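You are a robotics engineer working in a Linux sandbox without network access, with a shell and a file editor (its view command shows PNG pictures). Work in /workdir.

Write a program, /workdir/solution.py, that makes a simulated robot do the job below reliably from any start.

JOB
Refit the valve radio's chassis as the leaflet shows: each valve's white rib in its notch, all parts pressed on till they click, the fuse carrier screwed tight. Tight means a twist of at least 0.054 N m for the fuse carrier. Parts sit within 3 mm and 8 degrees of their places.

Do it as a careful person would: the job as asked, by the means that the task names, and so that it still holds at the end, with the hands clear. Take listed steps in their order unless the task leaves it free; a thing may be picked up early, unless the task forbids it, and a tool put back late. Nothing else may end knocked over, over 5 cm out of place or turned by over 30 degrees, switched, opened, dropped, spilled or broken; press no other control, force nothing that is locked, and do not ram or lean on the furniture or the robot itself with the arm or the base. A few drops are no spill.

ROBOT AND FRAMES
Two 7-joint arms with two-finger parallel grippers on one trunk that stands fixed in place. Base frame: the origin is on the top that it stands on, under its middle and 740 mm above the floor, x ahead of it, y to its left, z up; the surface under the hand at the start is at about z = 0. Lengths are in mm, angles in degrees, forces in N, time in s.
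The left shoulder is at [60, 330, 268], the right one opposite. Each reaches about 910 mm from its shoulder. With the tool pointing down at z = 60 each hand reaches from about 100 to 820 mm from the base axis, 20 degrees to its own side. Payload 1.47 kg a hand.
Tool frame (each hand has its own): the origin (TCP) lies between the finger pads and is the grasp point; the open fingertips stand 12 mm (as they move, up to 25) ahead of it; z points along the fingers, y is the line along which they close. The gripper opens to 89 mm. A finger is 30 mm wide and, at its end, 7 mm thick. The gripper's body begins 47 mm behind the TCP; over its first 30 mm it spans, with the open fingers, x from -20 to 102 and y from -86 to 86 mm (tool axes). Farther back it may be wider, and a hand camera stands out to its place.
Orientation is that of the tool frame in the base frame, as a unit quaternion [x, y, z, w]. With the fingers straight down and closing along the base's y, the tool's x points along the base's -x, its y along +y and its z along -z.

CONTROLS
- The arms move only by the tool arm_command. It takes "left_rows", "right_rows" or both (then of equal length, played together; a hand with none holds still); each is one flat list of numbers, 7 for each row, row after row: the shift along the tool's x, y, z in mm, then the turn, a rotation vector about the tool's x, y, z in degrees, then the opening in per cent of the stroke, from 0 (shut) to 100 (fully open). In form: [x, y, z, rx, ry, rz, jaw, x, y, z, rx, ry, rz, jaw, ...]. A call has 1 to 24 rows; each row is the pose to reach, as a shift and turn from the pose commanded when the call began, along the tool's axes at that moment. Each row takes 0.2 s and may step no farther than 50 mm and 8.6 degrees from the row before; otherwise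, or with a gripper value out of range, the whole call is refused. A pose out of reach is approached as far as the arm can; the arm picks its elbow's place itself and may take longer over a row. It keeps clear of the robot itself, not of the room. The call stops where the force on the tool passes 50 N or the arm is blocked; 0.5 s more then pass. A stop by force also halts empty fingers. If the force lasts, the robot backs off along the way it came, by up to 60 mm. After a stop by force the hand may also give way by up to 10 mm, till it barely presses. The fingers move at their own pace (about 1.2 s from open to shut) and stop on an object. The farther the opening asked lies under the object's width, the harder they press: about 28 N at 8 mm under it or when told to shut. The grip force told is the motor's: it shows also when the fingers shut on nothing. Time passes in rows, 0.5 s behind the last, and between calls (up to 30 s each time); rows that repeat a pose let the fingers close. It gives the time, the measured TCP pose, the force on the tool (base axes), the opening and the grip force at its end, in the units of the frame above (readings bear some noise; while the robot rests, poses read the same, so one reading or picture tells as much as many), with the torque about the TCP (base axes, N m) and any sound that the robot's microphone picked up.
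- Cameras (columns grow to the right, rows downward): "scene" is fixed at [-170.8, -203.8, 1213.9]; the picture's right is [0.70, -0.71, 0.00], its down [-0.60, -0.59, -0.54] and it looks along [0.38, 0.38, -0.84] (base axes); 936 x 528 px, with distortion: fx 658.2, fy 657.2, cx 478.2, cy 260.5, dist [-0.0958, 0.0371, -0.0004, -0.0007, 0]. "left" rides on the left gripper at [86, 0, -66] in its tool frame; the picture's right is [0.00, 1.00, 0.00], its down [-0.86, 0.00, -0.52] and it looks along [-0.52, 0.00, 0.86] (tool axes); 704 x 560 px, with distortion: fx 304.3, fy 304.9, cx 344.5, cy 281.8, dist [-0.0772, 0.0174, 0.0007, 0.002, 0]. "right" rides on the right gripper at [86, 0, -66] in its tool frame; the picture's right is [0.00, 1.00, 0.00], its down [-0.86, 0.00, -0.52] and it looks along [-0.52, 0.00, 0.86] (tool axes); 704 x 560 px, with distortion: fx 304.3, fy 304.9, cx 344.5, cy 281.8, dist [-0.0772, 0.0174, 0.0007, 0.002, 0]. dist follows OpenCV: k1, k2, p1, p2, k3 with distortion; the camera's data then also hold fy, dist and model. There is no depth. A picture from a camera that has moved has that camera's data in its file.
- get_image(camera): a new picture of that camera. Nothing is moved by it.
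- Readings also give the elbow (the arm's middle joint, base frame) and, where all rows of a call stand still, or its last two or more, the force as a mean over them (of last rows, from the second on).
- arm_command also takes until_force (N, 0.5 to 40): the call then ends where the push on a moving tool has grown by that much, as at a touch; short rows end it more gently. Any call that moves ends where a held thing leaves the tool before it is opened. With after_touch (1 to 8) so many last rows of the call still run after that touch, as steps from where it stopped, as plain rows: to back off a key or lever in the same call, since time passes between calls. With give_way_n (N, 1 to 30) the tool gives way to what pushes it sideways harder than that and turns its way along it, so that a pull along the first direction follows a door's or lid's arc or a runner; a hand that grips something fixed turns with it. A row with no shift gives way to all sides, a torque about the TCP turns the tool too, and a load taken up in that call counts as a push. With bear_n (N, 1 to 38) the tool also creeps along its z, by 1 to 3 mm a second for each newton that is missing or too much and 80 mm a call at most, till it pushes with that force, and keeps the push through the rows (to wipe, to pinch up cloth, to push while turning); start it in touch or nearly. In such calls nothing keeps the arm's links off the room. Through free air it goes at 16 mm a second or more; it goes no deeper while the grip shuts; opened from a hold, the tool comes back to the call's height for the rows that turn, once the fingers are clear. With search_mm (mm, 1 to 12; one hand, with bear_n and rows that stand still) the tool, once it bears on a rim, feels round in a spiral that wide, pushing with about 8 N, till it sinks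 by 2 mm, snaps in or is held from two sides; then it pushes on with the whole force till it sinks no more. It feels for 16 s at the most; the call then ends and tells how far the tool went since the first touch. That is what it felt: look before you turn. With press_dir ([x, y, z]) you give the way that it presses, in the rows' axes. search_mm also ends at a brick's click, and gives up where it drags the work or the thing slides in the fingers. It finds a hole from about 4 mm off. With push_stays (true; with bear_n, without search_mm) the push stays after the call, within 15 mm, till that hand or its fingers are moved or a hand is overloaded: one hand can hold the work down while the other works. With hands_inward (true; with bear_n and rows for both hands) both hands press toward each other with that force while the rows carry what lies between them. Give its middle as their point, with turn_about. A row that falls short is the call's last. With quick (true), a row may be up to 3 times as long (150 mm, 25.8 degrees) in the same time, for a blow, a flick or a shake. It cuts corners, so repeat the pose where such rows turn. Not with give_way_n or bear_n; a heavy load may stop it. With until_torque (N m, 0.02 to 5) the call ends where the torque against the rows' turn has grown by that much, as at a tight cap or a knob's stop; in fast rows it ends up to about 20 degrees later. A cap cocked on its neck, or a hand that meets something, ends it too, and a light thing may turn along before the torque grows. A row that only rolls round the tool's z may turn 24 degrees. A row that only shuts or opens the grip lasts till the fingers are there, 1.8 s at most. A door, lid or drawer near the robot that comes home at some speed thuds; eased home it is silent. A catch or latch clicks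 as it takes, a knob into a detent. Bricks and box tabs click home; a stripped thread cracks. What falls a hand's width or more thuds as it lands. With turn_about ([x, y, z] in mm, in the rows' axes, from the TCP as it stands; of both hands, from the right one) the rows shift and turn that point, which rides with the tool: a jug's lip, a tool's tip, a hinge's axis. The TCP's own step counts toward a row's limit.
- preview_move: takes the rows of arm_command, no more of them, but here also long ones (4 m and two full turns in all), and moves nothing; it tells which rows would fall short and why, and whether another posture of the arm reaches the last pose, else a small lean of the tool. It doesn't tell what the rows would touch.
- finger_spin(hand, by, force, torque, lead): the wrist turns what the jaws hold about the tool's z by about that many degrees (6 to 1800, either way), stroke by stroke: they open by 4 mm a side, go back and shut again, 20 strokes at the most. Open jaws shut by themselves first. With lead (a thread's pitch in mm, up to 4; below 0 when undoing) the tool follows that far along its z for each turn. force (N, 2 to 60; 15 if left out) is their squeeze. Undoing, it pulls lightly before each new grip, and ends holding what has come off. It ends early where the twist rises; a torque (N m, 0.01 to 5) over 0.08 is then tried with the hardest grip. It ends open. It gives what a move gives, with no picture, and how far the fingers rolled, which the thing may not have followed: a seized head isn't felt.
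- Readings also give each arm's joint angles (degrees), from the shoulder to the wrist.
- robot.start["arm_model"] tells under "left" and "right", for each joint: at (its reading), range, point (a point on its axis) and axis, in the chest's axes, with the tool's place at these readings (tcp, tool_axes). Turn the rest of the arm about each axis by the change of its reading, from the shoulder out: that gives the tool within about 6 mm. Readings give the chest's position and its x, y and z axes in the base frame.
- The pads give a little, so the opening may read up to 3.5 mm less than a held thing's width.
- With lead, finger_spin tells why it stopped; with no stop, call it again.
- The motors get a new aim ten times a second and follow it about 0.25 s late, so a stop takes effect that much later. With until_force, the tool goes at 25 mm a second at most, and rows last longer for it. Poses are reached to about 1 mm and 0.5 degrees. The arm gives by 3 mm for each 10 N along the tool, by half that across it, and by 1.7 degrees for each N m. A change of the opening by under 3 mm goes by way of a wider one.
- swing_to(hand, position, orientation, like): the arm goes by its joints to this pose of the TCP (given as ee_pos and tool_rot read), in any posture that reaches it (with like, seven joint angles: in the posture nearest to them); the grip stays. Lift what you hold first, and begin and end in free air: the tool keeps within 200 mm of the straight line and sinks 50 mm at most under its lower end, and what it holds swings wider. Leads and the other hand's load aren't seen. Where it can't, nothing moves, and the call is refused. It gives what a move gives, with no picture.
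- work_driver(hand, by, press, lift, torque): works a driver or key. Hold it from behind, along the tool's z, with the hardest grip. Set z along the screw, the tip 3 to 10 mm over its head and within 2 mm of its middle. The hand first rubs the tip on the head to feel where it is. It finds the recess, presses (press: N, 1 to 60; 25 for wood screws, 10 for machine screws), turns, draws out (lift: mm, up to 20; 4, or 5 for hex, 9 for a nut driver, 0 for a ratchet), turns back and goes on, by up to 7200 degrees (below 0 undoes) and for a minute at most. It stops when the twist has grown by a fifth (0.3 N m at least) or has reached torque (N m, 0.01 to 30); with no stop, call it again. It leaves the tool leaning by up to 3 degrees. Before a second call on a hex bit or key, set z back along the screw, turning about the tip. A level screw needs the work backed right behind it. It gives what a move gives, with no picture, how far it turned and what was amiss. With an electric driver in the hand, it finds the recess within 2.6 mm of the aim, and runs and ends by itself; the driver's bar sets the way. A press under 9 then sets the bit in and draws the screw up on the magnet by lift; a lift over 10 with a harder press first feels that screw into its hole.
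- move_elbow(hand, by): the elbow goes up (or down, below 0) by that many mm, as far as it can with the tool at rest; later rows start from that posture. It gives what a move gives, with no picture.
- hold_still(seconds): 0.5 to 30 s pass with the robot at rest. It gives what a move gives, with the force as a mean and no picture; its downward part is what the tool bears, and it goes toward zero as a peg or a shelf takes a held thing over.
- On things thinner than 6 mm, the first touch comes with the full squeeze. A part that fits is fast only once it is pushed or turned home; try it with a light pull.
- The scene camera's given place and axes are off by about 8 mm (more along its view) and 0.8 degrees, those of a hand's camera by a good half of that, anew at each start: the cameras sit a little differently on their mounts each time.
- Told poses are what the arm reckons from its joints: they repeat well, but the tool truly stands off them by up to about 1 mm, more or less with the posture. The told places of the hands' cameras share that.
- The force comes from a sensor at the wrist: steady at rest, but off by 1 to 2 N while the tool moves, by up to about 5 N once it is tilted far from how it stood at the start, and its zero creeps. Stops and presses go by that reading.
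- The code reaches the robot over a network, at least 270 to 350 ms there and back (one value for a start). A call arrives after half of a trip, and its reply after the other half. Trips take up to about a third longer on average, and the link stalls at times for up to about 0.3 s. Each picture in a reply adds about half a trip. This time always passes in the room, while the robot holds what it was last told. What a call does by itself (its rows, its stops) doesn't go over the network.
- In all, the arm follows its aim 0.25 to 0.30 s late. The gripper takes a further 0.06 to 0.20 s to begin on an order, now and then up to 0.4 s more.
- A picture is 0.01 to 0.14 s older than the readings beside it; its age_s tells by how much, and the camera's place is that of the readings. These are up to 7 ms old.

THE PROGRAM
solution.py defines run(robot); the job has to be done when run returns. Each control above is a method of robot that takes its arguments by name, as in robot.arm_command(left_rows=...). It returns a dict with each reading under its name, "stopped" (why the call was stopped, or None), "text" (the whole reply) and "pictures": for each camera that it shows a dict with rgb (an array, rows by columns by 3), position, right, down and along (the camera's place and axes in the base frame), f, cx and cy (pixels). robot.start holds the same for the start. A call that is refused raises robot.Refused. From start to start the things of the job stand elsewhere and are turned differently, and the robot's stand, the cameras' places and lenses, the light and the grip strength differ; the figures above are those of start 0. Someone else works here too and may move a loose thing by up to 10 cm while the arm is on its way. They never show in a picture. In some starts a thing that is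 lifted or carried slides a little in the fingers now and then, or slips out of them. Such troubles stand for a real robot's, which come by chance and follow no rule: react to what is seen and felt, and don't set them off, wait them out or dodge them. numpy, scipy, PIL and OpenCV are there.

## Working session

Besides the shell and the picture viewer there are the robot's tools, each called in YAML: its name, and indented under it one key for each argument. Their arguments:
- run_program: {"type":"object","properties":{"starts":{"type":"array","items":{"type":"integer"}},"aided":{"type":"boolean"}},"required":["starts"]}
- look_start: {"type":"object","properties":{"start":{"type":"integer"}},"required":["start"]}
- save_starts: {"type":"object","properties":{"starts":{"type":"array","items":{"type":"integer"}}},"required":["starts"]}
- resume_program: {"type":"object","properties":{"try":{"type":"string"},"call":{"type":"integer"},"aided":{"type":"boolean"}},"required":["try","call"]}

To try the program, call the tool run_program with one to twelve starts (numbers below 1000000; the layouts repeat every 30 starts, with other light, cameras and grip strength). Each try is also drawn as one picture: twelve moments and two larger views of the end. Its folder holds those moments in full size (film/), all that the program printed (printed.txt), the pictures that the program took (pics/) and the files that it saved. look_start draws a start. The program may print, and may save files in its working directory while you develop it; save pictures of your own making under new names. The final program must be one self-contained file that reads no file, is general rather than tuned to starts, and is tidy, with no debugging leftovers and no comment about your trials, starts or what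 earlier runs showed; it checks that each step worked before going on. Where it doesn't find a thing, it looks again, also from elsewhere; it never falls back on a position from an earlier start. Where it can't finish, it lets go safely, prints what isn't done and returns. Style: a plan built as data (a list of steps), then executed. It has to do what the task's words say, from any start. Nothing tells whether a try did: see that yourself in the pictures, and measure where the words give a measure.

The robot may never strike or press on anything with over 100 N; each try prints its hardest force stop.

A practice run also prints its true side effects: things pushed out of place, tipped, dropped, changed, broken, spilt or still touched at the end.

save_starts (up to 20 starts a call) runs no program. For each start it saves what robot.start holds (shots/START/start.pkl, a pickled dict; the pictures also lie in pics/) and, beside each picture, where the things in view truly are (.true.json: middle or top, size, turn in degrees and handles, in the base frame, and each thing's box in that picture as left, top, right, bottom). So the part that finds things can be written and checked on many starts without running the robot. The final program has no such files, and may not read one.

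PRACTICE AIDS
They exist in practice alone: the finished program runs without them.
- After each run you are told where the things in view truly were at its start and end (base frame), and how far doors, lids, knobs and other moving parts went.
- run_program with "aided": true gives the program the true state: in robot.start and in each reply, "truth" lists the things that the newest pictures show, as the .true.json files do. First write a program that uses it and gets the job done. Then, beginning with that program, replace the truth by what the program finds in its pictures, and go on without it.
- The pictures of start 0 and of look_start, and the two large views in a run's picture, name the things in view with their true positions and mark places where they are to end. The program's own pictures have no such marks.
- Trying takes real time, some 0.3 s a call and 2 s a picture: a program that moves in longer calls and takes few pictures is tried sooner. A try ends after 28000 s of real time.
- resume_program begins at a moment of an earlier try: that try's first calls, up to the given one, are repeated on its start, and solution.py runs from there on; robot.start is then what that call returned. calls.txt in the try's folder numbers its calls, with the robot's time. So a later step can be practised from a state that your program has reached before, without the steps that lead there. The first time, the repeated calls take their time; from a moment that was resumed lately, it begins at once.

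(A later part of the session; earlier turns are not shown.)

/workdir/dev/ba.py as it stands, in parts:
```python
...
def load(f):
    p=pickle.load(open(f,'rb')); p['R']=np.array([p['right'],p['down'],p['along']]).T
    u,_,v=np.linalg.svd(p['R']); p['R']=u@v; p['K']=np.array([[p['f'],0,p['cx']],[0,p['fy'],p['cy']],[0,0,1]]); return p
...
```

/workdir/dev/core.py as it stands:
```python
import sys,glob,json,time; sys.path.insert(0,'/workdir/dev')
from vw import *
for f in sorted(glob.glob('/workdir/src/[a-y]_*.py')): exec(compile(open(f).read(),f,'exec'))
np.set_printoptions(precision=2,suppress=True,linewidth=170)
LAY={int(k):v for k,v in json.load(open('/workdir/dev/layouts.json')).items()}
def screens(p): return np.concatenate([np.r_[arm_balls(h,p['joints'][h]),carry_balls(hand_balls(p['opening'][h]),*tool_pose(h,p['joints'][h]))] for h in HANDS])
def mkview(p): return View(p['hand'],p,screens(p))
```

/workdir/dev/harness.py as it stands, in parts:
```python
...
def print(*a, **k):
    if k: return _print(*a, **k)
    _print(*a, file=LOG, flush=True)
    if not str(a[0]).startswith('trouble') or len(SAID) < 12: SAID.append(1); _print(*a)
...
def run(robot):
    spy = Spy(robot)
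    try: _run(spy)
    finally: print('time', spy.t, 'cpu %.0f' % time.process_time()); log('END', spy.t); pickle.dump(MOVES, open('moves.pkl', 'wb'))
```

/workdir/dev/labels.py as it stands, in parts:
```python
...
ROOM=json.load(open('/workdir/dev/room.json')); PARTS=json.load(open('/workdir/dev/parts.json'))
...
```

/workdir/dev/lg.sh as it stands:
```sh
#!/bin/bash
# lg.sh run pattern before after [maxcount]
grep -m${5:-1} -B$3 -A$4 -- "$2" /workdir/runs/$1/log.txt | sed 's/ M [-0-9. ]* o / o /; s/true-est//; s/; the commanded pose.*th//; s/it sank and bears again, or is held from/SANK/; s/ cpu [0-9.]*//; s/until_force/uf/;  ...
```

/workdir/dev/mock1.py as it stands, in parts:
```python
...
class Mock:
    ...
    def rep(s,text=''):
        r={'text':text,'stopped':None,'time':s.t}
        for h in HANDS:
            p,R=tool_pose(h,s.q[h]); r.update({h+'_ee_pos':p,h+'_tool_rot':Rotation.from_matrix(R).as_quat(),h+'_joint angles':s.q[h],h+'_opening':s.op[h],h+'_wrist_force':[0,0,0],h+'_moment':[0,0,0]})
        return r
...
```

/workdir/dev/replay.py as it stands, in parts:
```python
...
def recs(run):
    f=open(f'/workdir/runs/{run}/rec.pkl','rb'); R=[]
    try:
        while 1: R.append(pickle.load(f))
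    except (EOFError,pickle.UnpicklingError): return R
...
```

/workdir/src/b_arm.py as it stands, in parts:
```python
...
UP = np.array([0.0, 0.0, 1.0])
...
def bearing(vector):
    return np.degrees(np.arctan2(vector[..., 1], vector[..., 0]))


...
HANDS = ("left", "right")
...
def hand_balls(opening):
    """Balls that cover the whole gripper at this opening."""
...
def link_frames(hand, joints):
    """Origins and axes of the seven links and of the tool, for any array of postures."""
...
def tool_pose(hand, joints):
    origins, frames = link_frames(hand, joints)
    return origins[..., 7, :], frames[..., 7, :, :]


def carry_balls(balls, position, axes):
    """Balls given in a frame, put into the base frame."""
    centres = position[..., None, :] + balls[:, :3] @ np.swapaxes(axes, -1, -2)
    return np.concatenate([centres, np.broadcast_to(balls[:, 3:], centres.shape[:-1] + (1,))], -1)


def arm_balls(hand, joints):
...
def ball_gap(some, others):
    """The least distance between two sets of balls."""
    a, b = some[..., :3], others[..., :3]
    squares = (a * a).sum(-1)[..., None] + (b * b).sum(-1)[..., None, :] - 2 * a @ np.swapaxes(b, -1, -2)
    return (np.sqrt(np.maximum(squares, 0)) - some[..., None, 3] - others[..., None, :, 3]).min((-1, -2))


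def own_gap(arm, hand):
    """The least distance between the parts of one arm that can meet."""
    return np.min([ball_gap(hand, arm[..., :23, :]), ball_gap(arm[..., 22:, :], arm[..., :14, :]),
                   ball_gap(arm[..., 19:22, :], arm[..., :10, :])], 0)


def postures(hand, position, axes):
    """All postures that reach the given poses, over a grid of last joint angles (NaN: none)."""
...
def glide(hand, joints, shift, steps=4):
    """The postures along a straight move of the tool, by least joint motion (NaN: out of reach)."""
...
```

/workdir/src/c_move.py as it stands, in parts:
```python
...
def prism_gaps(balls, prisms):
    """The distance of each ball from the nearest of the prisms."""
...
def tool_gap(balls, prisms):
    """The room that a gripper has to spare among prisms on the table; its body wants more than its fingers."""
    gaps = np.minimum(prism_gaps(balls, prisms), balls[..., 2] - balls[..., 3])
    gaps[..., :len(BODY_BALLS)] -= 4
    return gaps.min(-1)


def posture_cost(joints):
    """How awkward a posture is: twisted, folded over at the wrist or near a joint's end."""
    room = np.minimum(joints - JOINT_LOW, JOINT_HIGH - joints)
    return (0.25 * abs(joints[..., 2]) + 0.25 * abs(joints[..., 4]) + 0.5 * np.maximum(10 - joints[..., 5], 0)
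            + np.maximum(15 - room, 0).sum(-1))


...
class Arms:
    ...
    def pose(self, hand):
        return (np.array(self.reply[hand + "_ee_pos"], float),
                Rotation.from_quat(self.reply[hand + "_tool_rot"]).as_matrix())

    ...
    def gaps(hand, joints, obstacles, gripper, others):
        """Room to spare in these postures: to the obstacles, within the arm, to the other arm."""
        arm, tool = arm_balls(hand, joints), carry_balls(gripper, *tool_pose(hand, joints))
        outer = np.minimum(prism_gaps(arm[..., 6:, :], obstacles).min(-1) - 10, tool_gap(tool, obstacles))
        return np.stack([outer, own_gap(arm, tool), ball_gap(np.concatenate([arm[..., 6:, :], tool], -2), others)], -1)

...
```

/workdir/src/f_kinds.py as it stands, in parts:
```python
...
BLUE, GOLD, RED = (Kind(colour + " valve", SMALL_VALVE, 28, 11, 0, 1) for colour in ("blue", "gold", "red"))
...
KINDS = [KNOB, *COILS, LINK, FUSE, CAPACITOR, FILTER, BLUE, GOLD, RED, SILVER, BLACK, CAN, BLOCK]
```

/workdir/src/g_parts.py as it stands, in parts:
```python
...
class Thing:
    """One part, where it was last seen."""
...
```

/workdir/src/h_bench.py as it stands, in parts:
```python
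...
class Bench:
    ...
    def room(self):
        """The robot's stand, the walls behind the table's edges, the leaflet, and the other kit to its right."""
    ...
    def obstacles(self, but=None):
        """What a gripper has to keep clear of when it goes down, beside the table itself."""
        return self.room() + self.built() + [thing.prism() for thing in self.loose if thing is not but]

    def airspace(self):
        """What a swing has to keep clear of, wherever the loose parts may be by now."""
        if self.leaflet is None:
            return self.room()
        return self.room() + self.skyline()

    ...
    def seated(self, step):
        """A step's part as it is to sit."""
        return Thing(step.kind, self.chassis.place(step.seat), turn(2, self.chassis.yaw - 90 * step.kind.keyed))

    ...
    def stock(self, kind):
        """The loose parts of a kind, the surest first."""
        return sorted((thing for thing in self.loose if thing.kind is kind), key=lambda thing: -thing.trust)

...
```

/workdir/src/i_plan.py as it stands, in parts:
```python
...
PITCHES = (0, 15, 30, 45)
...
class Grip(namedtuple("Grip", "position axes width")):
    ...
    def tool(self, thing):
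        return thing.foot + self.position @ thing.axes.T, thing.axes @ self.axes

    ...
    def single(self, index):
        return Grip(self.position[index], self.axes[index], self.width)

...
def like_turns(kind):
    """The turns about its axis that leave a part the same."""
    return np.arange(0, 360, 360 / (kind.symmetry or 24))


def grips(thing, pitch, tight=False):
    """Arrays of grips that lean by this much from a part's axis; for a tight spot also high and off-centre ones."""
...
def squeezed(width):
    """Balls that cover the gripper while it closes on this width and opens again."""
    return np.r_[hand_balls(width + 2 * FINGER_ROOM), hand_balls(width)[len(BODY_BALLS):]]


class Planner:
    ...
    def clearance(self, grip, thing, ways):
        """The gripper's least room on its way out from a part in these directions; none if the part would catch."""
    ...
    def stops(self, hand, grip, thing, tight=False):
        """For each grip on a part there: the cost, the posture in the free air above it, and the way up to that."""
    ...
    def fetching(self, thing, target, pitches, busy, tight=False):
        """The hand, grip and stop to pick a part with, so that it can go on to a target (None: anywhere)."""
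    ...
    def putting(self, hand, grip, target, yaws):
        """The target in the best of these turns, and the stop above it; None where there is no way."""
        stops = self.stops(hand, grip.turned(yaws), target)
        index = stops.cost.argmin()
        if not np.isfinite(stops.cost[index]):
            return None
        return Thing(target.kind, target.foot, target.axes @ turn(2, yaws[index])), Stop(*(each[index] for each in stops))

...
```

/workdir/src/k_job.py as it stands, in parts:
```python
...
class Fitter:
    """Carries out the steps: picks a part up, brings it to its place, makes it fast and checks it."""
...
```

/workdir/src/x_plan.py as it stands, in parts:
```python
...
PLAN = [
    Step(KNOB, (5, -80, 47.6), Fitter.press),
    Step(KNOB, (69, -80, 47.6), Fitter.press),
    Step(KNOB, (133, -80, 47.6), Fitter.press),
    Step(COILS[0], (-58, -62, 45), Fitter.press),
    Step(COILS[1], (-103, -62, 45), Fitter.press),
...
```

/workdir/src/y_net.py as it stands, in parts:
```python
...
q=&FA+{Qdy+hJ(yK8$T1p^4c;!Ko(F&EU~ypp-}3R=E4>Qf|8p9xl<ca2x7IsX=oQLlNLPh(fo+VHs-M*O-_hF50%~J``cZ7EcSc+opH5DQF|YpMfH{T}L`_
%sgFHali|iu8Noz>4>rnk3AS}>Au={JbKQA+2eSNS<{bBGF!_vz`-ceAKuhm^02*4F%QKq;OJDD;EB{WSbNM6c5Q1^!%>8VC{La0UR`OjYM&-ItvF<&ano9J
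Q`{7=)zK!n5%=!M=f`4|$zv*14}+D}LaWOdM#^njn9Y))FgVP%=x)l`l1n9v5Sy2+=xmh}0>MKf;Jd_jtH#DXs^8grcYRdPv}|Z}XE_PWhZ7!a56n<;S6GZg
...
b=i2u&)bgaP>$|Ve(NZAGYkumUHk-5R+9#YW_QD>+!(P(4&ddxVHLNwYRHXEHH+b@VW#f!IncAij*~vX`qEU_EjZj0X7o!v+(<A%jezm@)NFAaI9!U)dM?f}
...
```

```bash
cd /workdir/dev; cat > restore.py <<'E'
from replay import *
import mock1
def restore(run,call):
    """a Fitter on a mock robot in the state of the last look at or before this call"""
    r=[r for r in recs(run) if r['call']<=call][-1]; n=int(run.split('start')[1])%30
    m=mock1.Mock(n); job=m.job=Fitter(m); b=job.bench; m.floor=None
    m.q={h:r['joints'][h].copy() for h in HANDS}; m.op=dict(r['opening']); job.arms.reply=m.rep(); job.arms.aim={h:job.arms.pose(h) for h in HANDS}
    job.arms.trail={h:[m.q[h]] for h in HANDS}
    b.chassis.state=r['state'].copy(); b.leaflet=r['leaflet']; room=mock1.ROOM[str(n)]; b.edges=np.array([room['back'],room['edge']]); b.edge_found=True; b.covered[:]=1
    b.fitted=[[s for s in PLAN if s.kind is KINDS[k] and s.seat==seat][0] for k,seat in r['fitted']]
    b.loose=[Thing(KINDS[k],f,A,d,t) for k,f,A,t,d,_ in r['loose']]; job.scout.busy=job.hand=r['hand']
    return job,r
E
cat > t36.py <<'E'
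from restore import *
job,r=restore('021_start94',353); b=job.bench
th=b.stock(RED)[0]; step=[s for s in PLAN if s.kind is RED][0]
way=job.planner.fetching(th,b.seated(step),PITCHES,'left'); print(way)
t,stop=job.planner.putting('left',way[1],b.seated(step),like_turns(RED)); print(stop); p,A=tool_pose('left',stop.joints); print(p,A)
arm=arm_balls('left',stop.joints); tool=carry_balls(hand_balls(28.6),p,A)
print(own_gap(arm,tool),ball_gap(tool,arm[:23]),ball_gap(arm[22:],arm[:14]),ball_gap(arm[19:22],arm[:10])); print(link_frames('left',stop.joints)[0])
E
python3 t36.py
```

```text
('left', Grip(position=array([ 6.76, -1.81, 56.54]), axes=array([[-0.84,  0.26, -0.48],
       [ 0.22,  0.97,  0.13],
       [ 0.5 ,  0.  , -0.87]]), width=28.6), Stop(cost=np.float64(40.490812892886105), joints=array([-13.49, -40.68,   1.06, 170.49,  -3.  ,  20.26,   6.  ]), lift=array([  0.,   0., 132.])))
Stop(cost=np.float64(126.27941957411736), joints=array([ -20.02,  -40.81,    2.41,  157.92, -153.55,  -39.46,  132.  ]), lift=array([ 0.,  0., 96.]))
[305.19 311.48 197.48] [[ 0.84 -0.23  0.49]
 [-0.2  -0.97 -0.11]
 [ 0.5   0.   -0.87]]
69.50989116666977 69.50989116666977 78.07329516419537 113.70631739513843
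[[  60.    330.    268.  ]
 [  60.    330.    268.  ]
 [-119.91  264.45  489.77]
 [ -81.85  275.97  524.05]
 [ 240.53  384.44  436.81]
 [ 240.53  384.44  436.81]
 [ 232.12  328.41  327.38]
 [ 305.19  311.48  197.48]]
```

```bash
cd /workdir/dev; cat > t37.py <<'E'
from replay import *
Q=[]
for d in sorted(glob.glob('/workdir/runs/0[12]*_start*')):
    run=os.path.basename(d)
    if not os.path.exists(d+'/rec.pkl'): continue
    try: R=recs(run)
    except Exception as e: continue
    for r in R:
        if 'joints' in r and 'phase' in r: Q.append((run,r['call'],r['phase'],r['hand'],r['joints'][r['hand']],r['tcp'][0]))
q=np.array([x[4] for x in Q]); print(len(q)); print(np.percentile(q,[0,.2,1,5,50,95,99,99.8,100],axis=0).round())
for x in Q:
    if x[4][5]<-12 or abs(x[4][4])>110: print(*x[:4],x[4].round(),x[5].round())
E
python3 t37.py | head -120
```

```text
4178
[[-163.  -91. -151.   30. -154.  -46. -171.]
 [-136.  -77.  -45.   36.  -44.    8. -163.]
 [-104.  -68.  -28.   52.  -34.   19. -159.]
 [ -73.  -52.  -12.   77.  -15.   30. -150.]
 [  27.  -13.    1.  142.    0.   58.    4.]
 [  73.   37.   13.  172.   20.   91.  148.]
 [ 104.   53.   31.  177.   37.  102.  159.]
 [ 135.   61.   58.  178.   46.  109.  163.]
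 [ 159.  107.   93.  180.  151.  140.  171.]]
021_start128 350 other left [ 29. -45.  -9. 161. 151. -39.  43.] [297. 334. 187.]
021_start132 473 other left [-113.  -37.    8.  162. -153.  -28.  -37.] [ 60. 586. 154.]
021_start97 381 other left [ -69.  -32.  -21.  165. -154.  -46. -104.] [192. 457. 155.]
```

```bash
cd /workdir/dev; cat > t36.py <<'E'
from restore import *
job,r=restore('021_start94',376); b=job.bench; P=job.planner
th=b.stock(RED)[0]; step=[s for s in PLAN if s.kind is RED][0]; T=b.seated(step)
print(th.foot,bearing(th.axes[:,0]),T.foot,bearing(T.axes[:,0]))
for pitch in PITCHES:
  for hand in HANDS:
    for g in grips(th,pitch):
        a=P.stops(hand,g,th).cost; c=P.stops(hand,g,T).cost; cl=P.clearance(g,T,np.tile(UP,(len(g.axes),1)))
        print(pitch,hand,'lean',g.axes[0,2,0].round(2)); print('  pick',a.round()); print('  fit ',c.round()); print('  room',cl.round())
E
python3 t36.py | cut -c1-200
```

```text
[ 300.78 -149.2     0.  ] -75.76981245168004 [311.99 309.88  44.92] -178.06542318862964
0 left lean -0.0
  pick [23. 33. 16. 13. 12. 12. 14. 16. 16. 16. 13. 11. 11. 11. 11. 11. 11. 11. 12. 12. 13. 14. 14. 15.]
  fit  [inf inf inf inf inf inf inf inf inf inf inf inf inf inf inf inf inf inf inf inf inf inf inf inf]
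  room [-3. -4. -4. -4. -4. -4. -4. -4. -4. -2. -0. -1. -3. -4. -4. -4. -4. -4. -4. -4. -4. -2. -0. -1.]
0 right lean -0.0
  pick [16. 16. 16. 16. 16. 16. 16. 25. 30. 21. 20. 20. 19. 19. 18. 18. 17. 17. 16. 16. 16. 16. 16. 16.]
  fit  [inf inf inf inf inf inf inf inf inf inf inf inf inf inf inf inf inf inf inf inf inf inf inf inf]
  room [-3. -4. -4. -4. -4. -4. -4. -4. -4. -2. -0. -1. -3. -4. -4. -4. -4. -4. -4. -4. -4. -2. -0. -1.]
15 left lean -0.26
  pick [19. 39. 16. 17. 17. 16. 19. inf inf inf 18. 11. 11. 10. 10. 11. 13. 15. 15. 15. 17. 18. 19. 20.]
  fit  [inf inf inf inf inf inf inf inf inf inf inf inf inf inf inf inf inf inf inf inf inf inf inf inf]
  room [-3. -3. -3. -3. -3. -3. -1. -1. -0.  1.  2.  2.  0. -1. -1. -2. -3. -3. -3. -3. -3. -2. -1. -1.]
15 left lean 0.26
  pick [24. 32. 18. 14. 15. 16. 16. 15. 16. 16. 16. 17. 14. 13. 14. 16. 17. 16. 19. 21. 20. 18. 16. 16.]
  fit  [inf inf inf inf inf inf inf inf inf inf inf inf inf inf inf inf inf inf inf inf inf inf inf inf]
  room [ 0. -1. -1. -2. -3. -3. -3. -3. -3. -2. -1. -1. -3. -3. -3. -3. -3. -3. -1. -1. -0.  1.  2.  2.]
15 right lean -0.26
  pick [18. 19. 19. 19. 20. 19. 19. 24. 30. 24. 23. 23. 22. 21. 20. 19. 18. 17. 16. 14. 14. 16. 17. 17.]
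  fit  [inf inf inf inf inf inf inf inf inf inf inf inf inf inf inf inf inf inf inf inf inf inf inf inf]
  room [-3. -3. -3. -3. -3. -3. -1. -1. -0.  1.  2.  2.  0. -1. -1. -2. -3. -3. -3. -3. -3. -2. -1. -1.]
15 right lean 0.26
  pick [19. 18. 18. 17. 17. 16. 18. inf inf 23. 21. 21. 22. 22. 22. 22. 21. 21. 19. 17. 17. 19. 19. 19.]
  fit  [inf inf inf inf inf inf inf inf inf inf inf inf inf inf inf inf inf inf inf inf inf inf inf inf]
  room [ 0. -1. -1. -2. -3. -3. -3. -3. -3. -2. -1. -1. -3. -3. -3. -3. -3. -3. -1. -1. -0.  1.  2.  2.]
30 left lean -0.5
  pick [27. inf inf inf 23. inf inf inf inf inf inf 14. 10.  9. 11. 13. 14. 16. inf inf 25. 22. 33. 28.]
  fit  [ inf  inf  inf  inf  inf  inf  inf  inf  inf  inf 130. 132.  inf  inf  inf  inf  inf  inf  inf  inf  inf  inf  inf  inf]
  room [ -2.  -2.  -2.  -2.  -2.  -2.  -2.  -1.   1.   2.   3.   3.   2.   0.  -1.  -2.  -2.  -9. -20.  -9.  -2.  -2.  -0.  -1.]
30 left lean 0.5
  pick [24. 32. 18. 16. 16. 18. 18. 19. 20. 21. 24. 26. 24. 35. 63. 30. 24. inf inf inf inf inf inf 19.]
  fit  [ inf  inf  inf  inf  inf  inf  inf  inf  inf  inf  inf  inf  inf  inf  inf  inf  inf  inf  inf  inf  inf  inf  inf 126.]
  room [ 2.  0. -1. -2. -2. -2. -2. -2. -2. -2. -0. -1. -2. -2. -2. -2. -2. -2. -2. -1.  1.  2.  3.  3.]
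30 right lean -0.5
  pick [21. inf inf inf inf 34. inf inf inf inf 37. 27. 25. 23. 22. 21. 20. 20. inf inf 25. 20. 27. 19.]
  fit  [inf inf inf inf inf inf inf inf inf inf inf inf inf inf inf inf inf inf inf inf inf inf inf inf]
  room [ -2.  -2.  -2.  -2.  -2.  -2.  -2.  -1.   1.   2.   3.   3.   2.   0.  -1.  -2.  -2.  -9. -20.  -9.  -2.  -2.  -0.  -1.]
30 right lean 0.5
  pick [22. 20. 20. 19. 18. 18. inf 45. 47. inf 24. 24. 24. 25. 25. 26. inf 36. inf inf inf inf 33. 24.]
  fit  [inf inf inf inf inf inf inf inf inf inf inf inf inf inf inf inf inf inf inf inf inf inf inf inf]
  room [ 2.  0. -1. -2. -2. -2. -2. -2. -2. -2. -0. -1. -2. -2. -2. -2. -2. -2. -2. -1.  1.  2.  3.  3.]
45 left lean -0.71
  pick [inf inf inf inf inf inf inf inf inf inf inf inf inf inf inf inf 16. 17. inf inf 41. inf inf inf]
  fit  [inf inf inf inf inf inf inf inf inf inf inf inf inf inf inf inf inf inf inf inf inf inf inf inf]
  room [ -2.  -2.  -2.  -2.  -2. -20. -21.  -2.  -1.   1.   2.   2.   0.  -1.  -2.  -3.  -2.  -9. -21. -12. -23.  -1.   0.  -0.]
45 left lean 0.71
  pick [inf inf inf inf 18. 19. 20. 22. 26. 32. 35. 43. 57. 36. 85. 44. inf inf inf inf inf inf inf inf]
  fit  [inf inf inf inf inf inf inf inf inf inf inf inf inf inf inf inf inf inf inf inf inf inf inf inf]
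  room [ 0. -1. -2. -2. -2. -6. -9. -6. -2. -1.  0. -0. -2. -2. -2. -2. -2. -2. -2. -2. -1.  1.  2.  2.]
45 right lean -0.71
  pick [inf inf inf inf 31. 50. inf inf inf inf inf 33. 28. 26. 22. 24. 31. 18. inf inf 30. inf inf inf]
  fit  [inf inf inf inf inf inf inf inf inf inf inf inf inf inf inf inf inf inf inf inf inf inf inf inf]
  room [ -2.  -2.  -2.  -2.  -2. -20. -21.  -2.  -1.   1.   2.   2.   0.  -1.  -2.  -3.  -2.  -9. -21. -12. -23.  -1.   0.  -0.]
45 right lean 0.71
  pick [25. 23. 20. 23. 29. 20. 23. 29. 34. 29. 25. 36. 29. 26. 42. 35. 34. 52. inf inf inf inf inf 30.]
  fit  [inf inf inf inf inf inf inf inf inf inf inf inf inf inf inf inf inf inf inf inf inf inf inf inf]
  room [ 0. -1. -2. -2. -2. -6. -9. -6. -2. -1.  0. -0. -2. -2. -2. -2. -2. -2. -2. -2. -1.  1.  2.  2.]
```

```bash
cd /workdir/dev; cat > t36.py <<'E'
from restore import *
job,r=restore('021_start94',376); b=job.bench; P=job.planner
th=b.stock(RED)[0]; step=[s for s in PLAN if s.kind is RED][0]; T=b.seated(step)
g=next(grips(th,0)); 
for i in (0,4,10):
  balls=carry_balls(squeezed(g.width),*g.single(i).tool(T))
  for o in b.obstacles():
    gp=tool_gap(balls,[o])
    if gp<8: print(i,gp.round(1),np.array(o).round(), balls[prism_gaps(balls,[o]).argmin()].round())
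for t in b.loose: print(t.kind.name,t.foot.round(),t.standing,round(t.trust,1))
for t in r['truth']: print(t['name'],t['centre'],t.get('tilt'))
E
python3 t36.py | cut -c1-200
```

```text
0 -2.8 [  319.   307.     0.     0.     0.    76.    14. -1000.     0.] [317. 292.  76.   4.]
4 -3.5 [  319.   307.     0.     0.     0.    76.    14. -1000.     0.] [326. 298.  76.   4.]
10 -0.4 [  319.   307.     0.     0.     0.    76.    14. -1000.     0.] [324. 324.  76.   4.]
silver valve [ 65. 543.   0.] True 3.9
black valve [325. 458.   0.] True 4
screening can [435. -92.   0.] True 4
screening can [205. -54.   0.] True 4
screening can [97. 45.  0.] True 4
wooden block [340. 599.   0.] True 4
white voltage link [ -26. -355.    0.] True 0.6
white voltage link [ -41. -353.    7.] False 0.7
red valve [319. 307.   0.] True 0.0
red valve [ 301. -149.    0.] True 4
radio chassis [305.0, 175.0, 48.0] 0
red valve [301.0, -151.0, 38.0] 0
screening can [435.0, -90.0, 32.0] 0
gold valve [316.0, 190.0, 83.0] 0
screening can [206.0, -55.0, 32.0] 0
blue valve [320.0, 70.0, 83.0] 0
screening can [99.0, 44.0, 32.0] 0
square filter can [314.0, 250.0, 71.0] 0
square filter can [318.0, 130.0, 71.0] 0
black valve [326.0, 458.0, 48.0] 0
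orange capacitor [382.0, 133.0, 74.0] 1
orange capacitor [379.0, 189.0, 75.0] 1
fuse carrier [386.0, 31.0, 97.0] 0
white voltage link [384.0, 68.0, 95.0] 0
green wave coil [238.0, 321.0, 63.0] 0
yellow wave coil [239.0, 276.0, 63.0] 0
```

```bash
cd /workdir; grep -n "50 N\|swing was stopped\|SURVEY" runs/021_start140/log.txt | cut -c1-260 | head; W=260 dev/lg.sh 021_start140 "swing was stopped" 8 10 1; python3 - <<'E'
import json
print(json.load(open('/workdir/dev/room.json'))['20'])
E
cat runs/021_start140/printed.txt | head -20
```

```text
58:   61 swing l 145.4  [ 17.4 470.7 326.5] F [-5.2 -4.0 -0.7] M 0.37 -0.48 0.18 o 88.9 0.0 the force on the tool passed its limit a stops so far: 1, the hardest at 50 N stopped (left hand): the force on the tool passed its limit at 50 N (the readings are from
59:trouble: the left arm's swing was stopped: stopped (left hand): the force on the tool passed its limit at 50 N (the readings are from after the stop); the commanded pose is now the measured one
60:   62 swing l 147.9  [ 53.9 458.6 342.4] F [0.1 0.0 0.6] M -0.01 0.03 0.0 o 88.9 0.1 the force on the tool passed its limit a stops so far: 2, the hardest at 50 N stopped (left hand): the force on the tool passed its limit at 50 N (the readings are from aft
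61:trouble: the left arm's swing was stopped: stopped (left hand): the force on the tool passed its limit at 50 N (the readings are from after the stop); the commanded pose is now the measured one
62:   63 swing l 152.7  [ 14.7 314.5 463.7] F [ 0.2  0.3 -0.6] M -0.01 0.03 0.03 o 88.9 0.1  stops so far: 2, the hardest at 50 N
63:   64 swing l 155.7  [240.2 437.6 599.4] F [ 0.3  0.1 -0.7] M 0.03 0.07 0.04 o 88.9 0.1  stops so far: 2, the hardest at 50 N
64:   65 swing l 159.2  [507.7  67.4 464.8] F [ 0.1 -0.2  0.1] M 0.01 0.02 -0.01 o 88.9 0.1  stops so far: 2, the hardest at 50 N
65:   67 swing l 162.5  [245.8 397.8 460.6] F [0.2 0.0 0.0] M -0.02 0.04 0.0 o 88.9 0.1  stops so far: 2, the hardest at 50 N
66:   69 swing l 165.9  [ 349.6 -194.3  441.7] F [ 0.2 -0.1  0.2] M 0.01 0.04 -0.01 o 88.9 0.1  stops so far: 2, the hardest at 50 N
67:   71 swing l 170.9  [414.5 425.3 391.9] F [ 0.3 -0.3  0.0] M 0.02 0.02 0.0 o 88.9 0.1  stops so far: 2, the hardest at 50 N
 54 swing l 130.4 [367.3 270.1 442.0] F [ 0.2 0.1 -0.4] o 88.9 0.0 
 55 swing l 133.1 [239.9 437.3 598.7] F [ 0.3 0.4 -0.5] o 88.9 0.1 
 56 swing l 135.2 [ 14.8 313.9 464.0] F [ 0.3 0.0 -0.2] o 88.9 0.1 
 57 swing l 138.5 [-61.8 457.9 294.8] F [ 0.2 -0.1 0.0] o 88.9 0.0 
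 58 swing l 139.8 [-131.8 457.9 234.8] F [0.1 0.2 0.3] o 88.9 0.1 
 59 look l chassis 0/0 
 60 swing l 143.0 [-61.3 457.7 294.7] F [0.0 0.1 0.0] o 88.9 0.1 
 61 swing l 145.4 [ 17.4 470.7 326.5] F [-5.2 -4.0 -0.7] o 88.9 0.0 the force on the tool passed its limit a stops so far: 1, the hardest at 50 N stopped (left hand): the force on the tool passed its limit at 50 N (the readings are from after the stop); th
trouble: the left arm's swing was stopped: stopped (left hand): the force on the tool passed its limit at 50 N (the readings are from after the stop)e measured one
 62 swing l 147.9 [ 53.9 458.6 342.4] F [0.1 0.0 0.6] o 88.9 0.1 the force on the tool passed its limit a stops so far: 2, the hardest at 50 N stopped (left hand): the force on the tool passed its limit at 50 N (the readings are from after the stop); th
trouble: the left arm's swing was stopped: stopped (left hand): the force on the tool passed its limit at 50 N (the readings are from after the stop)e measured one
 63 swing l 152.7 [ 14.7 314.5 463.7] F [ 0.2 0.3 -0.6] o 88.9 0.1 stops so far: 2, the hardest at 50 N
 64 swing l 155.7 [240.2 437.6 599.4] F [ 0.3 0.1 -0.7] o 88.9 0.1 stops so far: 2, the hardest at 50 N
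 65 swing l 159.2 [507.7 67.4 464.8] F [ 0.1 -0.2 0.1] o 88.9 0.1 stops so far: 2, the hardest at 50 N
 67 swing l 162.5 [245.8 397.8 460.6] F [0.2 0.0 0.0] o 88.9 0.1 stops so far: 2, the hardest at 50 N
 69 swing l 165.9 [ 349.6 -194.3 441.7] F [ 0.2 -0.1 0.2] o 88.9 0.1 stops so far: 2, the hardest at 50 N
 71 swing l 170.9 [414.5 425.3 391.9] F [ 0.3 -0.3 0.0] o 88.9 0.1 stops so far: 2, the hardest at 50 N
 72 swing r 173.1 [ 354.1 -641.2 304.8] F [0.0 0.0 0.5] o 88.9 0.1 stops so far: 2, the hardest at 50 N
 73 swing r 176.9 [408.5 -56.8 252.3] F [0.2 0.4 0.1] o 88.9 0.1 stops so far: 2, the hardest at 50 N
{'leaf': [519.0, -50.57248513318106, 0.0], 'edge': 533.4275148668189, 'back': 731.0}
trouble: the left arm's swing was stopped: stopped (left hand): the force on the tool passed its limit at 50 N (the readings are from after the stop); the commanded pose is now the measured one
trouble: the left arm's swing was stopped: stopped (left hand): the force on the tool passed its limit at 50 N (the readings are from after the stop); the commanded pose is now the measured one
trouble: things round the white voltage link are not as they were
trouble: the white voltage link is not seen in its place
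trouble: no hand can get at the white voltage link
trouble: no hand can get at the white voltage link
trouble: no hand can get at the white voltage link
trouble: no hand can get at the white voltage link
trouble: no hand can get at the white voltage link
trouble: no hand can get at the white voltage link
trouble: no hand can get at the white voltage link
trouble: no hand can get at the white voltage link
GIVEN UP white voltage link (109, 76, 82)
19 of 19 parts are fitted
time 1177.0 cpu 106
```

```bash
cd /workdir; grep "SURVEY" runs/021_start*/log.txt | cut -c1-200; python3 - <<'E'
import json
R=json.load(open('/workdir/dev/room.json'))
for n in range(30): print(n, round(R[str(n)]['edge']), R[str(n)]['back'], [round(x) for x in R[str(n)]['leaf']], end=' | ')
E
echo; sed -n 1,57p runs/021_start140/log.txt | sed 's/ M [-0-9. ]* o / o /; s/  */ /g' | cut -c1-100; ls runs/021_start140/pics | head -50 | tr '\n' ' '
```

```text
runs/021_start101/log.txt:SURVEY 140.5 chassis [291.4  45.1   0.1   0.7] leaflet [518.0  52.0   0.0] edges [734.0 632.0] True stock 311131221111131 cpu 21
runs/021_start121/log.txt:SURVEY 145.8 chassis [340.6  98.8   0.1 269.9] leaflet [518.0  98.0   0.0] edges [734.0 682.0] True stock 311131221121131 cpu 22
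runs/021_start128/log.txt:SURVEY 127.2 chassis [340.5 100.1   0.0 270.0] leaflet [518.0 102.0   0.0] edges [734.0 682.0] True stock 311121221111131 cpu 23
runs/021_start130/log.txt:SURVEY 154.2 chassis [301.5 252.8   0.0  81.0] leaflet [468.0 198.0   0.0] edges [680.0 782.0] True stock 311131221111131 cpu 22
runs/021_start132/log.txt:SURVEY 156.2 chassis [330.1 270.0   0.0 269.9] leaflet [518.0 250.0   0.0] edges [730.0 834.0] True stock 311111221111131 cpu 23
runs/021_start140/log.txt:SURVEY 233.7 chassis [340.2 -49.9  -0.0 270.0] leaflet [517.0 -50.0   0.0] edges [729.0 534.0] True stock 311111221111131 cpu 37
runs/021_start141/log.txt:SURVEY 134.5 chassis [353.4 149.1  -0.0 265.0] leaflet [498.0 181.0  -1.0] edges [734.0 733.0] True stock 311111221111131 cpu 22
runs/021_start144/log.txt:SURVEY 148.7 chassis [339.3  54.4  -0.0 269.4] leaflet [517.0  49.0   0.5] edges [733.0 633.0] True stock 311101221111131 cpu 25
runs/021_start90/log.txt:SURVEY 151.0 chassis [331.4 369.7  -0.1 270.4] leaflet [516.0 350.0   0.0] edges [732.0 930.0] True stock 311111221111131 cpu 20
runs/021_start94/log.txt:SURVEY 135.1 chassis [305.0 174.7  -0.2 271.9] leaflet [466.0 199.0   0.0] edges [682.0 783.0] True stock 311111221111131 cpu 21
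runs/021_start95/log.txt:SURVEY 134.3 chassis [264.3 143.9  -0.1 268.9] leaflet [451.0 126.0  -0.5] edges [683.0 734.0] True stock 311112221111131 cpu 24
runs/021_start97/log.txt:SURVEY 141.2 chassis [289.7  99.7  -0.1 270.0] leaflet [451.0  89.0   0.0] edges [683.0 681.0] True stock 311131221111131 cpu 21
0 932 735.0 [519, 348, 0] | 1 678 730.0 [518, 98, 0] | 2 734 726.0 [510, 250, -1] | 3 632 726.0 [510, 72, -2] | 4 783 679.0 [467, 199, 0] | 5 728 680.0 [452, 124, 0] | 6 632 729.0 [473, 88, -1] | 7 682 685.0 [453, 86, 0] | 8 680 731.0 [519, 100, 0] | 9 632 720.0 [492, 64, 3] | 10 783 683.0 [467, 199, 0] | 11 632 736.0 [520, 48, 0] | 12 833 733.0 [517, 249, 0] | 13 683 684.0 [468, 99, 0] | 14 1032 732.0 [512, 476, -3] | 15 633 732.0 [504, 77, 0] | 16 632 728.0 [508, 40, 0] | 17 732 733.0 [517, 148, 0] | 18 883 680.0 [468, 299, 0] | 19 933 730.0 [518, 349, 0] | 20 533 731.0 [519, -51, 0] | 21 730 732.0 [496, 178, -1] | 22 532 731.0 [519, -48, 0] | 23 829 733.0 [517, 249, 0] | 24 632 734.0 [518, 48, 0] | 25 834 730.0 [518, 250, 0] | 26 1033 727.0 [499, 453, 0] | 27 631 726.0 [482, 51, -2] | 28 528 732.0 [516, -20, 0] | 29 581 729.0 [513, -19, 1] | 
 1 swing l 2.0 [427.3 331.3 391.9] F [0.1 0.4 0.0] o 88.9 0.0 
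 2 swing r 5.7 [344.1 137.4 482.3] F [-0.2 0.0 0.2] o 88.9 0.1 
 4 swing r 9.5 [ 334.9 -480.2 446.6] F [-0.1 -0.1 -0.1] o 88.9 0.1 
 6 swing r 13.0 [ 155.8 -684.7 391.7] F [ 0.0 -0.1 0.0] o 88.9 0.1 
 7 swing l 20.0 [403.3 319.0 537.6] F [ 0.0 -0.1 0.1] o 88.9 0.1 
 8 swing l 23.4 [239.9 436.9 599.7] F [ 0.1 0.3 -0.6] o 88.9 0.1 
 9 swing l 25.5 [ 14.9 314.6 463.7] F [ 0.0 0.3 -0.2] o 88.9 0.0 
 11 swing l 31.2 [428.1 329.4 391.9] F [0.1 0.2 0.1] o 88.9 0.1 
 12 swing r 34.3 [ 479.7 -412.4 304.7] F [ 0.2 -0.1 0.2] o 88.9 0.0 
 13 swing r 37.3 [326.5 -10.3 259.2] F [0.2 0.1 0.1] o 88.9 0.0 
 14 look r chassis 300/331 [-0.3 0.7 -0.1] cpu 0.5
 15 swing r 43.7 [292.5 5.1 261.8] F [0.2 0.1 0.1] o 88.9 0.0 
 16 look r chassis 265/332 [ 0.1 -0.1 0.2] cpu 0.5
 17 swing r 48.0 [341.2 -45.3 288.3] F [0.2 0.2 0.2] o 88.9 0.0 
 18 look r chassis 271/326 [-0.1 0.0 0.1] cpu 0.4
 19 swing r 53.5 [362.3 83.3 239.4] F [0.3 0.2 0.1] o 88.9 0.1 
 20 look r chassis 294/332 [0.1 0.5 0.1] cpu 0.7
 21 swing r 57.2 [ 465.4 -465.2 304.8] F [-0.2 0.1 0.2] o 88.9 0.0 
 22 swing r 60.2 [ 155.9 -685.1 391.5] F [0.1 0.0 0.0] o 88.9 0.1 
 23 swing l 63.5 [ 354.1 -141.9 216.9] F [0.3 0.2 0.0] o 88.9 0.0 
 24 look l chassis 295/324 [-0.1 0.3 -0.0] cpu 0.3
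 25 swing l 71.1 [341.2 -16.5 229.5] F [0.3 0.1 0.0] o 88.9 0.0 
 26 look l chassis 270/317 [0.2 0.2 0.3] cpu 0.6
 27 swing l 75.6 [286.1 -28.4 299.6] F [0.2 0.1 0.2] o 88.9 0.1 
 28 look l chassis 320/331 [ 0.1 0.7 -0.2] cpu 0.5
 29 swing l 79.5 [248.9 -36.2 334.6] F [0.2 0.0 0.0] o 88.9 0.0 
 30 look l chassis 325/332 [ 0.3 0.8 -0.3] cpu 0.4
 31 swing l 83.6 [427.5 330.2 391.7] F [ 0.2 0.1 -0.1] o 88.9 0.1 
 32 swing r 86.4 [ 395.9 -494.4 241.3] F [0.0 0.1 0.1] o 88.9 0.0 
 33 look r chassis 52/70 [-0.1 -0.7 -0.2] cpu 0.4
 34 swing r 90.0 [ 154.9 -685.6 391.7] F [0.0 0.3 0.0] o 88.9 0.0 
 35 swing l 91.7 [403.8 367.8 258.8] F [ 0.4 0.1 -0.3] o 88.9 0.0 
 36 look l chassis 109/125 [ 0.4 -0.4 0.5] cpu 0.3
 37 swing l 94.8 [428.0 329.8 392.0] F [ 0.3 0.1 -0.1] o 88.9 0.2 
 38 swing r 98.1 [ 99.4 -429.2 317.7] F [ 0.4 -0.2 0.0] o 88.9 0.0 
 39 look r chassis 111/124 [-0.4 0.2 0.2] cpu 0.4
 40 swing r 103.7 [ 18.0 -192.7 302.5] F [-0.1 0.4 -0.2] o 88.9 0.1 
 41 look r chassis 169/211 [-0.7 0.1 0.1] cpu 0.4
 42 swing r 107.0 [ 53.6 -53.5 477.4] F [ 0.2 0.4 -0.1] o 88.9 0.1 
 43 swing r 108.8 [137.6 8.2 259.8] F [ 0.0 0.5 -0.1] o 88.9 0.1 
 44 look r chassis 144/162 [0.3 0.1 0.5] cpu 0.5
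 45 swing r 112.7 [211.4 316.4 263.0] F [ 0.2 -0.1 -0.5] o 88.9 0.1 
 46 look r chassis 177/228 [ 0.3 0.5 -0.5] cpu 0.5
 47 swing r 116.6 [301.2 114.7 294.0] F [0.3 0.0 0.0] o 88.9 0.1 
 48 swing r 118.4 [596.7 160.1 292.8] F [0.2 0.1 0.1] o 88.9 0.1 
 49 look r chassis 90/106 [ 0.1 -0.3 -0.1] cpu 0.5
 50 swing r 121.9 [ 525.3 -134.8 294.2] F [ 0.5 -0.2 0.0] o 88.9 0.1 
 51 swing r 123.6 [ 615.7 -332.3 307.1] F [-0.1 0.2 0.1] o 88.9 0.0 
 52 look r chassis 193/247 [ 0.9 -0.3 -0.3] cpu 0.4
 53 swing r 128.7 [ 155.5 -685.4 391.7] F [ 0.2 0.1 -0.1] o 88.9 0.0 
 54 swing l 130.4 [367.3 270.1 442.0] F [ 0.2 0.1 -0.4] o 88.9 0.0 
 55 swing l 133.1 [239.9 437.3 598.7] F [ 0.3 0.4 -0.5] o 88.9 0.1 
 56 swing l 135.2 [ 14.8 313.9 464.0] F [ 0.3 0.0 -0.2] o 88.9 0.1 
 57 swing l 138.5 [-61.8 457.9 294.8] F [ 0.2 -0.1 0.0] o 88.9 0.0 
 58 swing l 139.8 [-131.8 457.9 234.8] F [0.1 0.2 0.3] o 88.9 0.1 
 59 look l chassis 0/0 cpu 0.3
 60 swing l 143.0 [-61.3 457.7 294.7] F [0.0 0.1 0.0] o 88.9 0.1 
000_left.json 000_left.png 000_right.json 000_right.png 000_scene.json 000_scene.png 004_right.json 004_right.png 006_right.json 006_right.png 014_left.json 014_left.png 020_right.json 020_right.png 023_right.json 023_right.png 025_right.json 025_right.png 028_right.json 028_right.png 033_left.json 033_left.png 036_left.json 036_left.png 038_left.json 038_left.png 041_left.json 041_left.png 045_right.json 045_right.png 049_left.json 049_left.png 053_right.json 053_right.png 056_right.json 056_right.png 059_right.json 059_right.png 062_right.json 062_right.png 066_right.json 066_right.png 070_right.json 070_right.png 079_left.json 079_left.png 088_left.json 088_left.png 090_left.json 090_left.png 
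```

```bash
cd /workdir/dev; cat > t36.py <<'E'
from restore import *
run='021_start140'
r=[r for r in recs(run) if r['call']==59][0]; q58=r['joints']['left']; print(q58, r['tcp'][1].round(2))
j=json.load(open(f'/workdir/runs/{run}/pics/014_left.json')); print({k:v for k,v in j.items()})
job,_=restore(run,59)
axes=np.array([j['right'],j['down'],j['along']]).T@job.scout.sights['left'].T; axes=Rotation.from_matrix(axes).as_matrix()
P=postures('left',np.array([14.9,314.6,463.7]),axes); P=P[np.isfinite(P).all(1)]; P=P[np.argsort(posture_cost(P))]; print(P[:6].round())
q57=glide('left',q58,np.array([70.,0,60]))[-1]; print(q57.round())
obs=job.bench.airspace()
for q56 in P[[0,3]]:
  for s in np.linspace(0,1,13):
    q=q57+(q56-q57)*s; p,A=tool_pose('left',q); B=job.arms.balls('left',q); print(p.round(),A[:,2].round(2),'max y %.0f'%(B[:,1]+B[:,3]).max(),(B[:,1]+B[:,3]).argmax(),job.arms.gaps('left',q,obs,hand_balls(88.8),job.arms.balls('right')).round())
E
python3 t36.py | cut -c1-400
```

```text
[-153.6  -31.1  -11.2  144.7   15.1   88.1 -138.6] [[ 0.77  0.45  0.45]
 [ 0.39 -0.89  0.23]
 [ 0.5   0.   -0.86]]
{'position': [9.9, 356.2, 563.6], 'right': [0.996, 0.0886, -0.0039], 'down': [0.0886, -0.9958, 0.0203], 'along': [-0.0021, -0.0206, -0.9998], 'f': 304.3, 'cx': 344.5, 'cy': 281.8, 'fy': 304.9, 'dist': [-0.0772, 0.0174, 0.0007, 0.002, 0], 'model': 'radial', 'age_s': 0.054}
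[[-79. -94.   0. 121. -10. 123.   9.]
 [-82. -94.  -1. 121.  -9. 123.   6.]
 [-85. -94.  -2. 121.  -8. 122.   3.]
 [-89. -94.  -3. 122.  -8. 122.  -0.]
 [-92. -93.  -5. 122.  -7. 122.  -3.]
 [-75. -94.   1. 121. -10. 124.  12.]]
[-154.  -47.   -7.  145.   17.  102. -130.]
[-62. 458. 295.] [ 0.45  0.23 -0.86] max y 521 85 [ 27.  66. 355.]
[-48. 461. 314.] [ 0.4   0.17 -0.9 ] max y 526 85 [ 23.  66. 333.]
[-33. 460. 333.] [ 0.34  0.13 -0.93] max y 529 50 [ 16.  67. 311.]
[-18. 457. 351.] [ 0.27  0.1  -0.96] max y 535 50 [ 10.  70. 288.]
[ -4. 450. 369.] [ 0.2   0.09 -0.98] max y 536 50 [  9.  73. 267.]
[  9. 441. 386.] [ 0.13  0.1  -0.99] max y 531 50 [ 13.  77. 248.]
[ 20. 428. 403.] [ 0.07  0.13 -0.99] max y 521 50 [ 23.  83. 232.]
[ 28. 413. 418.] [ 0.02  0.17 -0.99] max y 506 50 [ 38.  90. 222.]
[ 34. 395. 431.] [-0.03  0.22 -0.97] max y 486 50 [ 38.  97. 219.]
[ 36. 376. 442.] [-0.06  0.29 -0.96] max y 462 50 [  6. 101. 212.]
[ 33. 355. 452.] [-0.07  0.36 -0.93] max y 434 50 [-21.  98. 200.]
[ 26. 335. 459.] [-0.07  0.43 -0.9 ] max y 403 48 [-31.  95. 187.]
[ 15. 315. 464.] [-0.05  0.5  -0.87] max y 382 0 [-46.  92. 185.]
[-62. 458. 295.] [ 0.45  0.23 -0.86] max y 521 85 [ 27.  66. 355.]
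[-50. 459. 314.] [ 0.4   0.18 -0.9 ] max y 523 85 [ 25.  66. 336.]
[-38. 458. 333.] [ 0.34  0.15 -0.93] max y 524 50 [ 20.  69. 316.]
[-25. 454. 352.] [ 0.28  0.13 -0.95] max y 530 50 [ 15.  72. 295.]
[-13. 448. 370.] [ 0.21  0.13 -0.97] max y 530 50 [ 14.  74. 275.]
[ -1. 439. 387.] [ 0.15  0.14 -0.98] max y 526 50 [ 19.  79. 255.]
[  9. 427. 403.] [ 0.09  0.16 -0.98] max y 516 50 [ 28.  84. 238.]
[ 18. 412. 418.] [ 0.04  0.2  -0.98] max y 502 50 [ 42.  91. 226.]
[ 24. 395. 431.] [-0.    0.25 -0.97] max y 483 50 [ 61.  98. 218.]
[ 27. 377. 443.] [-0.03  0.31 -0.95] max y 460 50 [ 37. 104. 210.]
[ 27. 356. 452.] [-0.05  0.37 -0.93] max y 433 50 [  7. 100. 195.]
[ 23. 336. 459.] [-0.06  0.43 -0.9 ] max y 404 48 [-20.  97. 187.]
[ 15. 315. 464.] [-0.05  0.5  -0.87] max y 382 0 [-37.  94. 177.]
```

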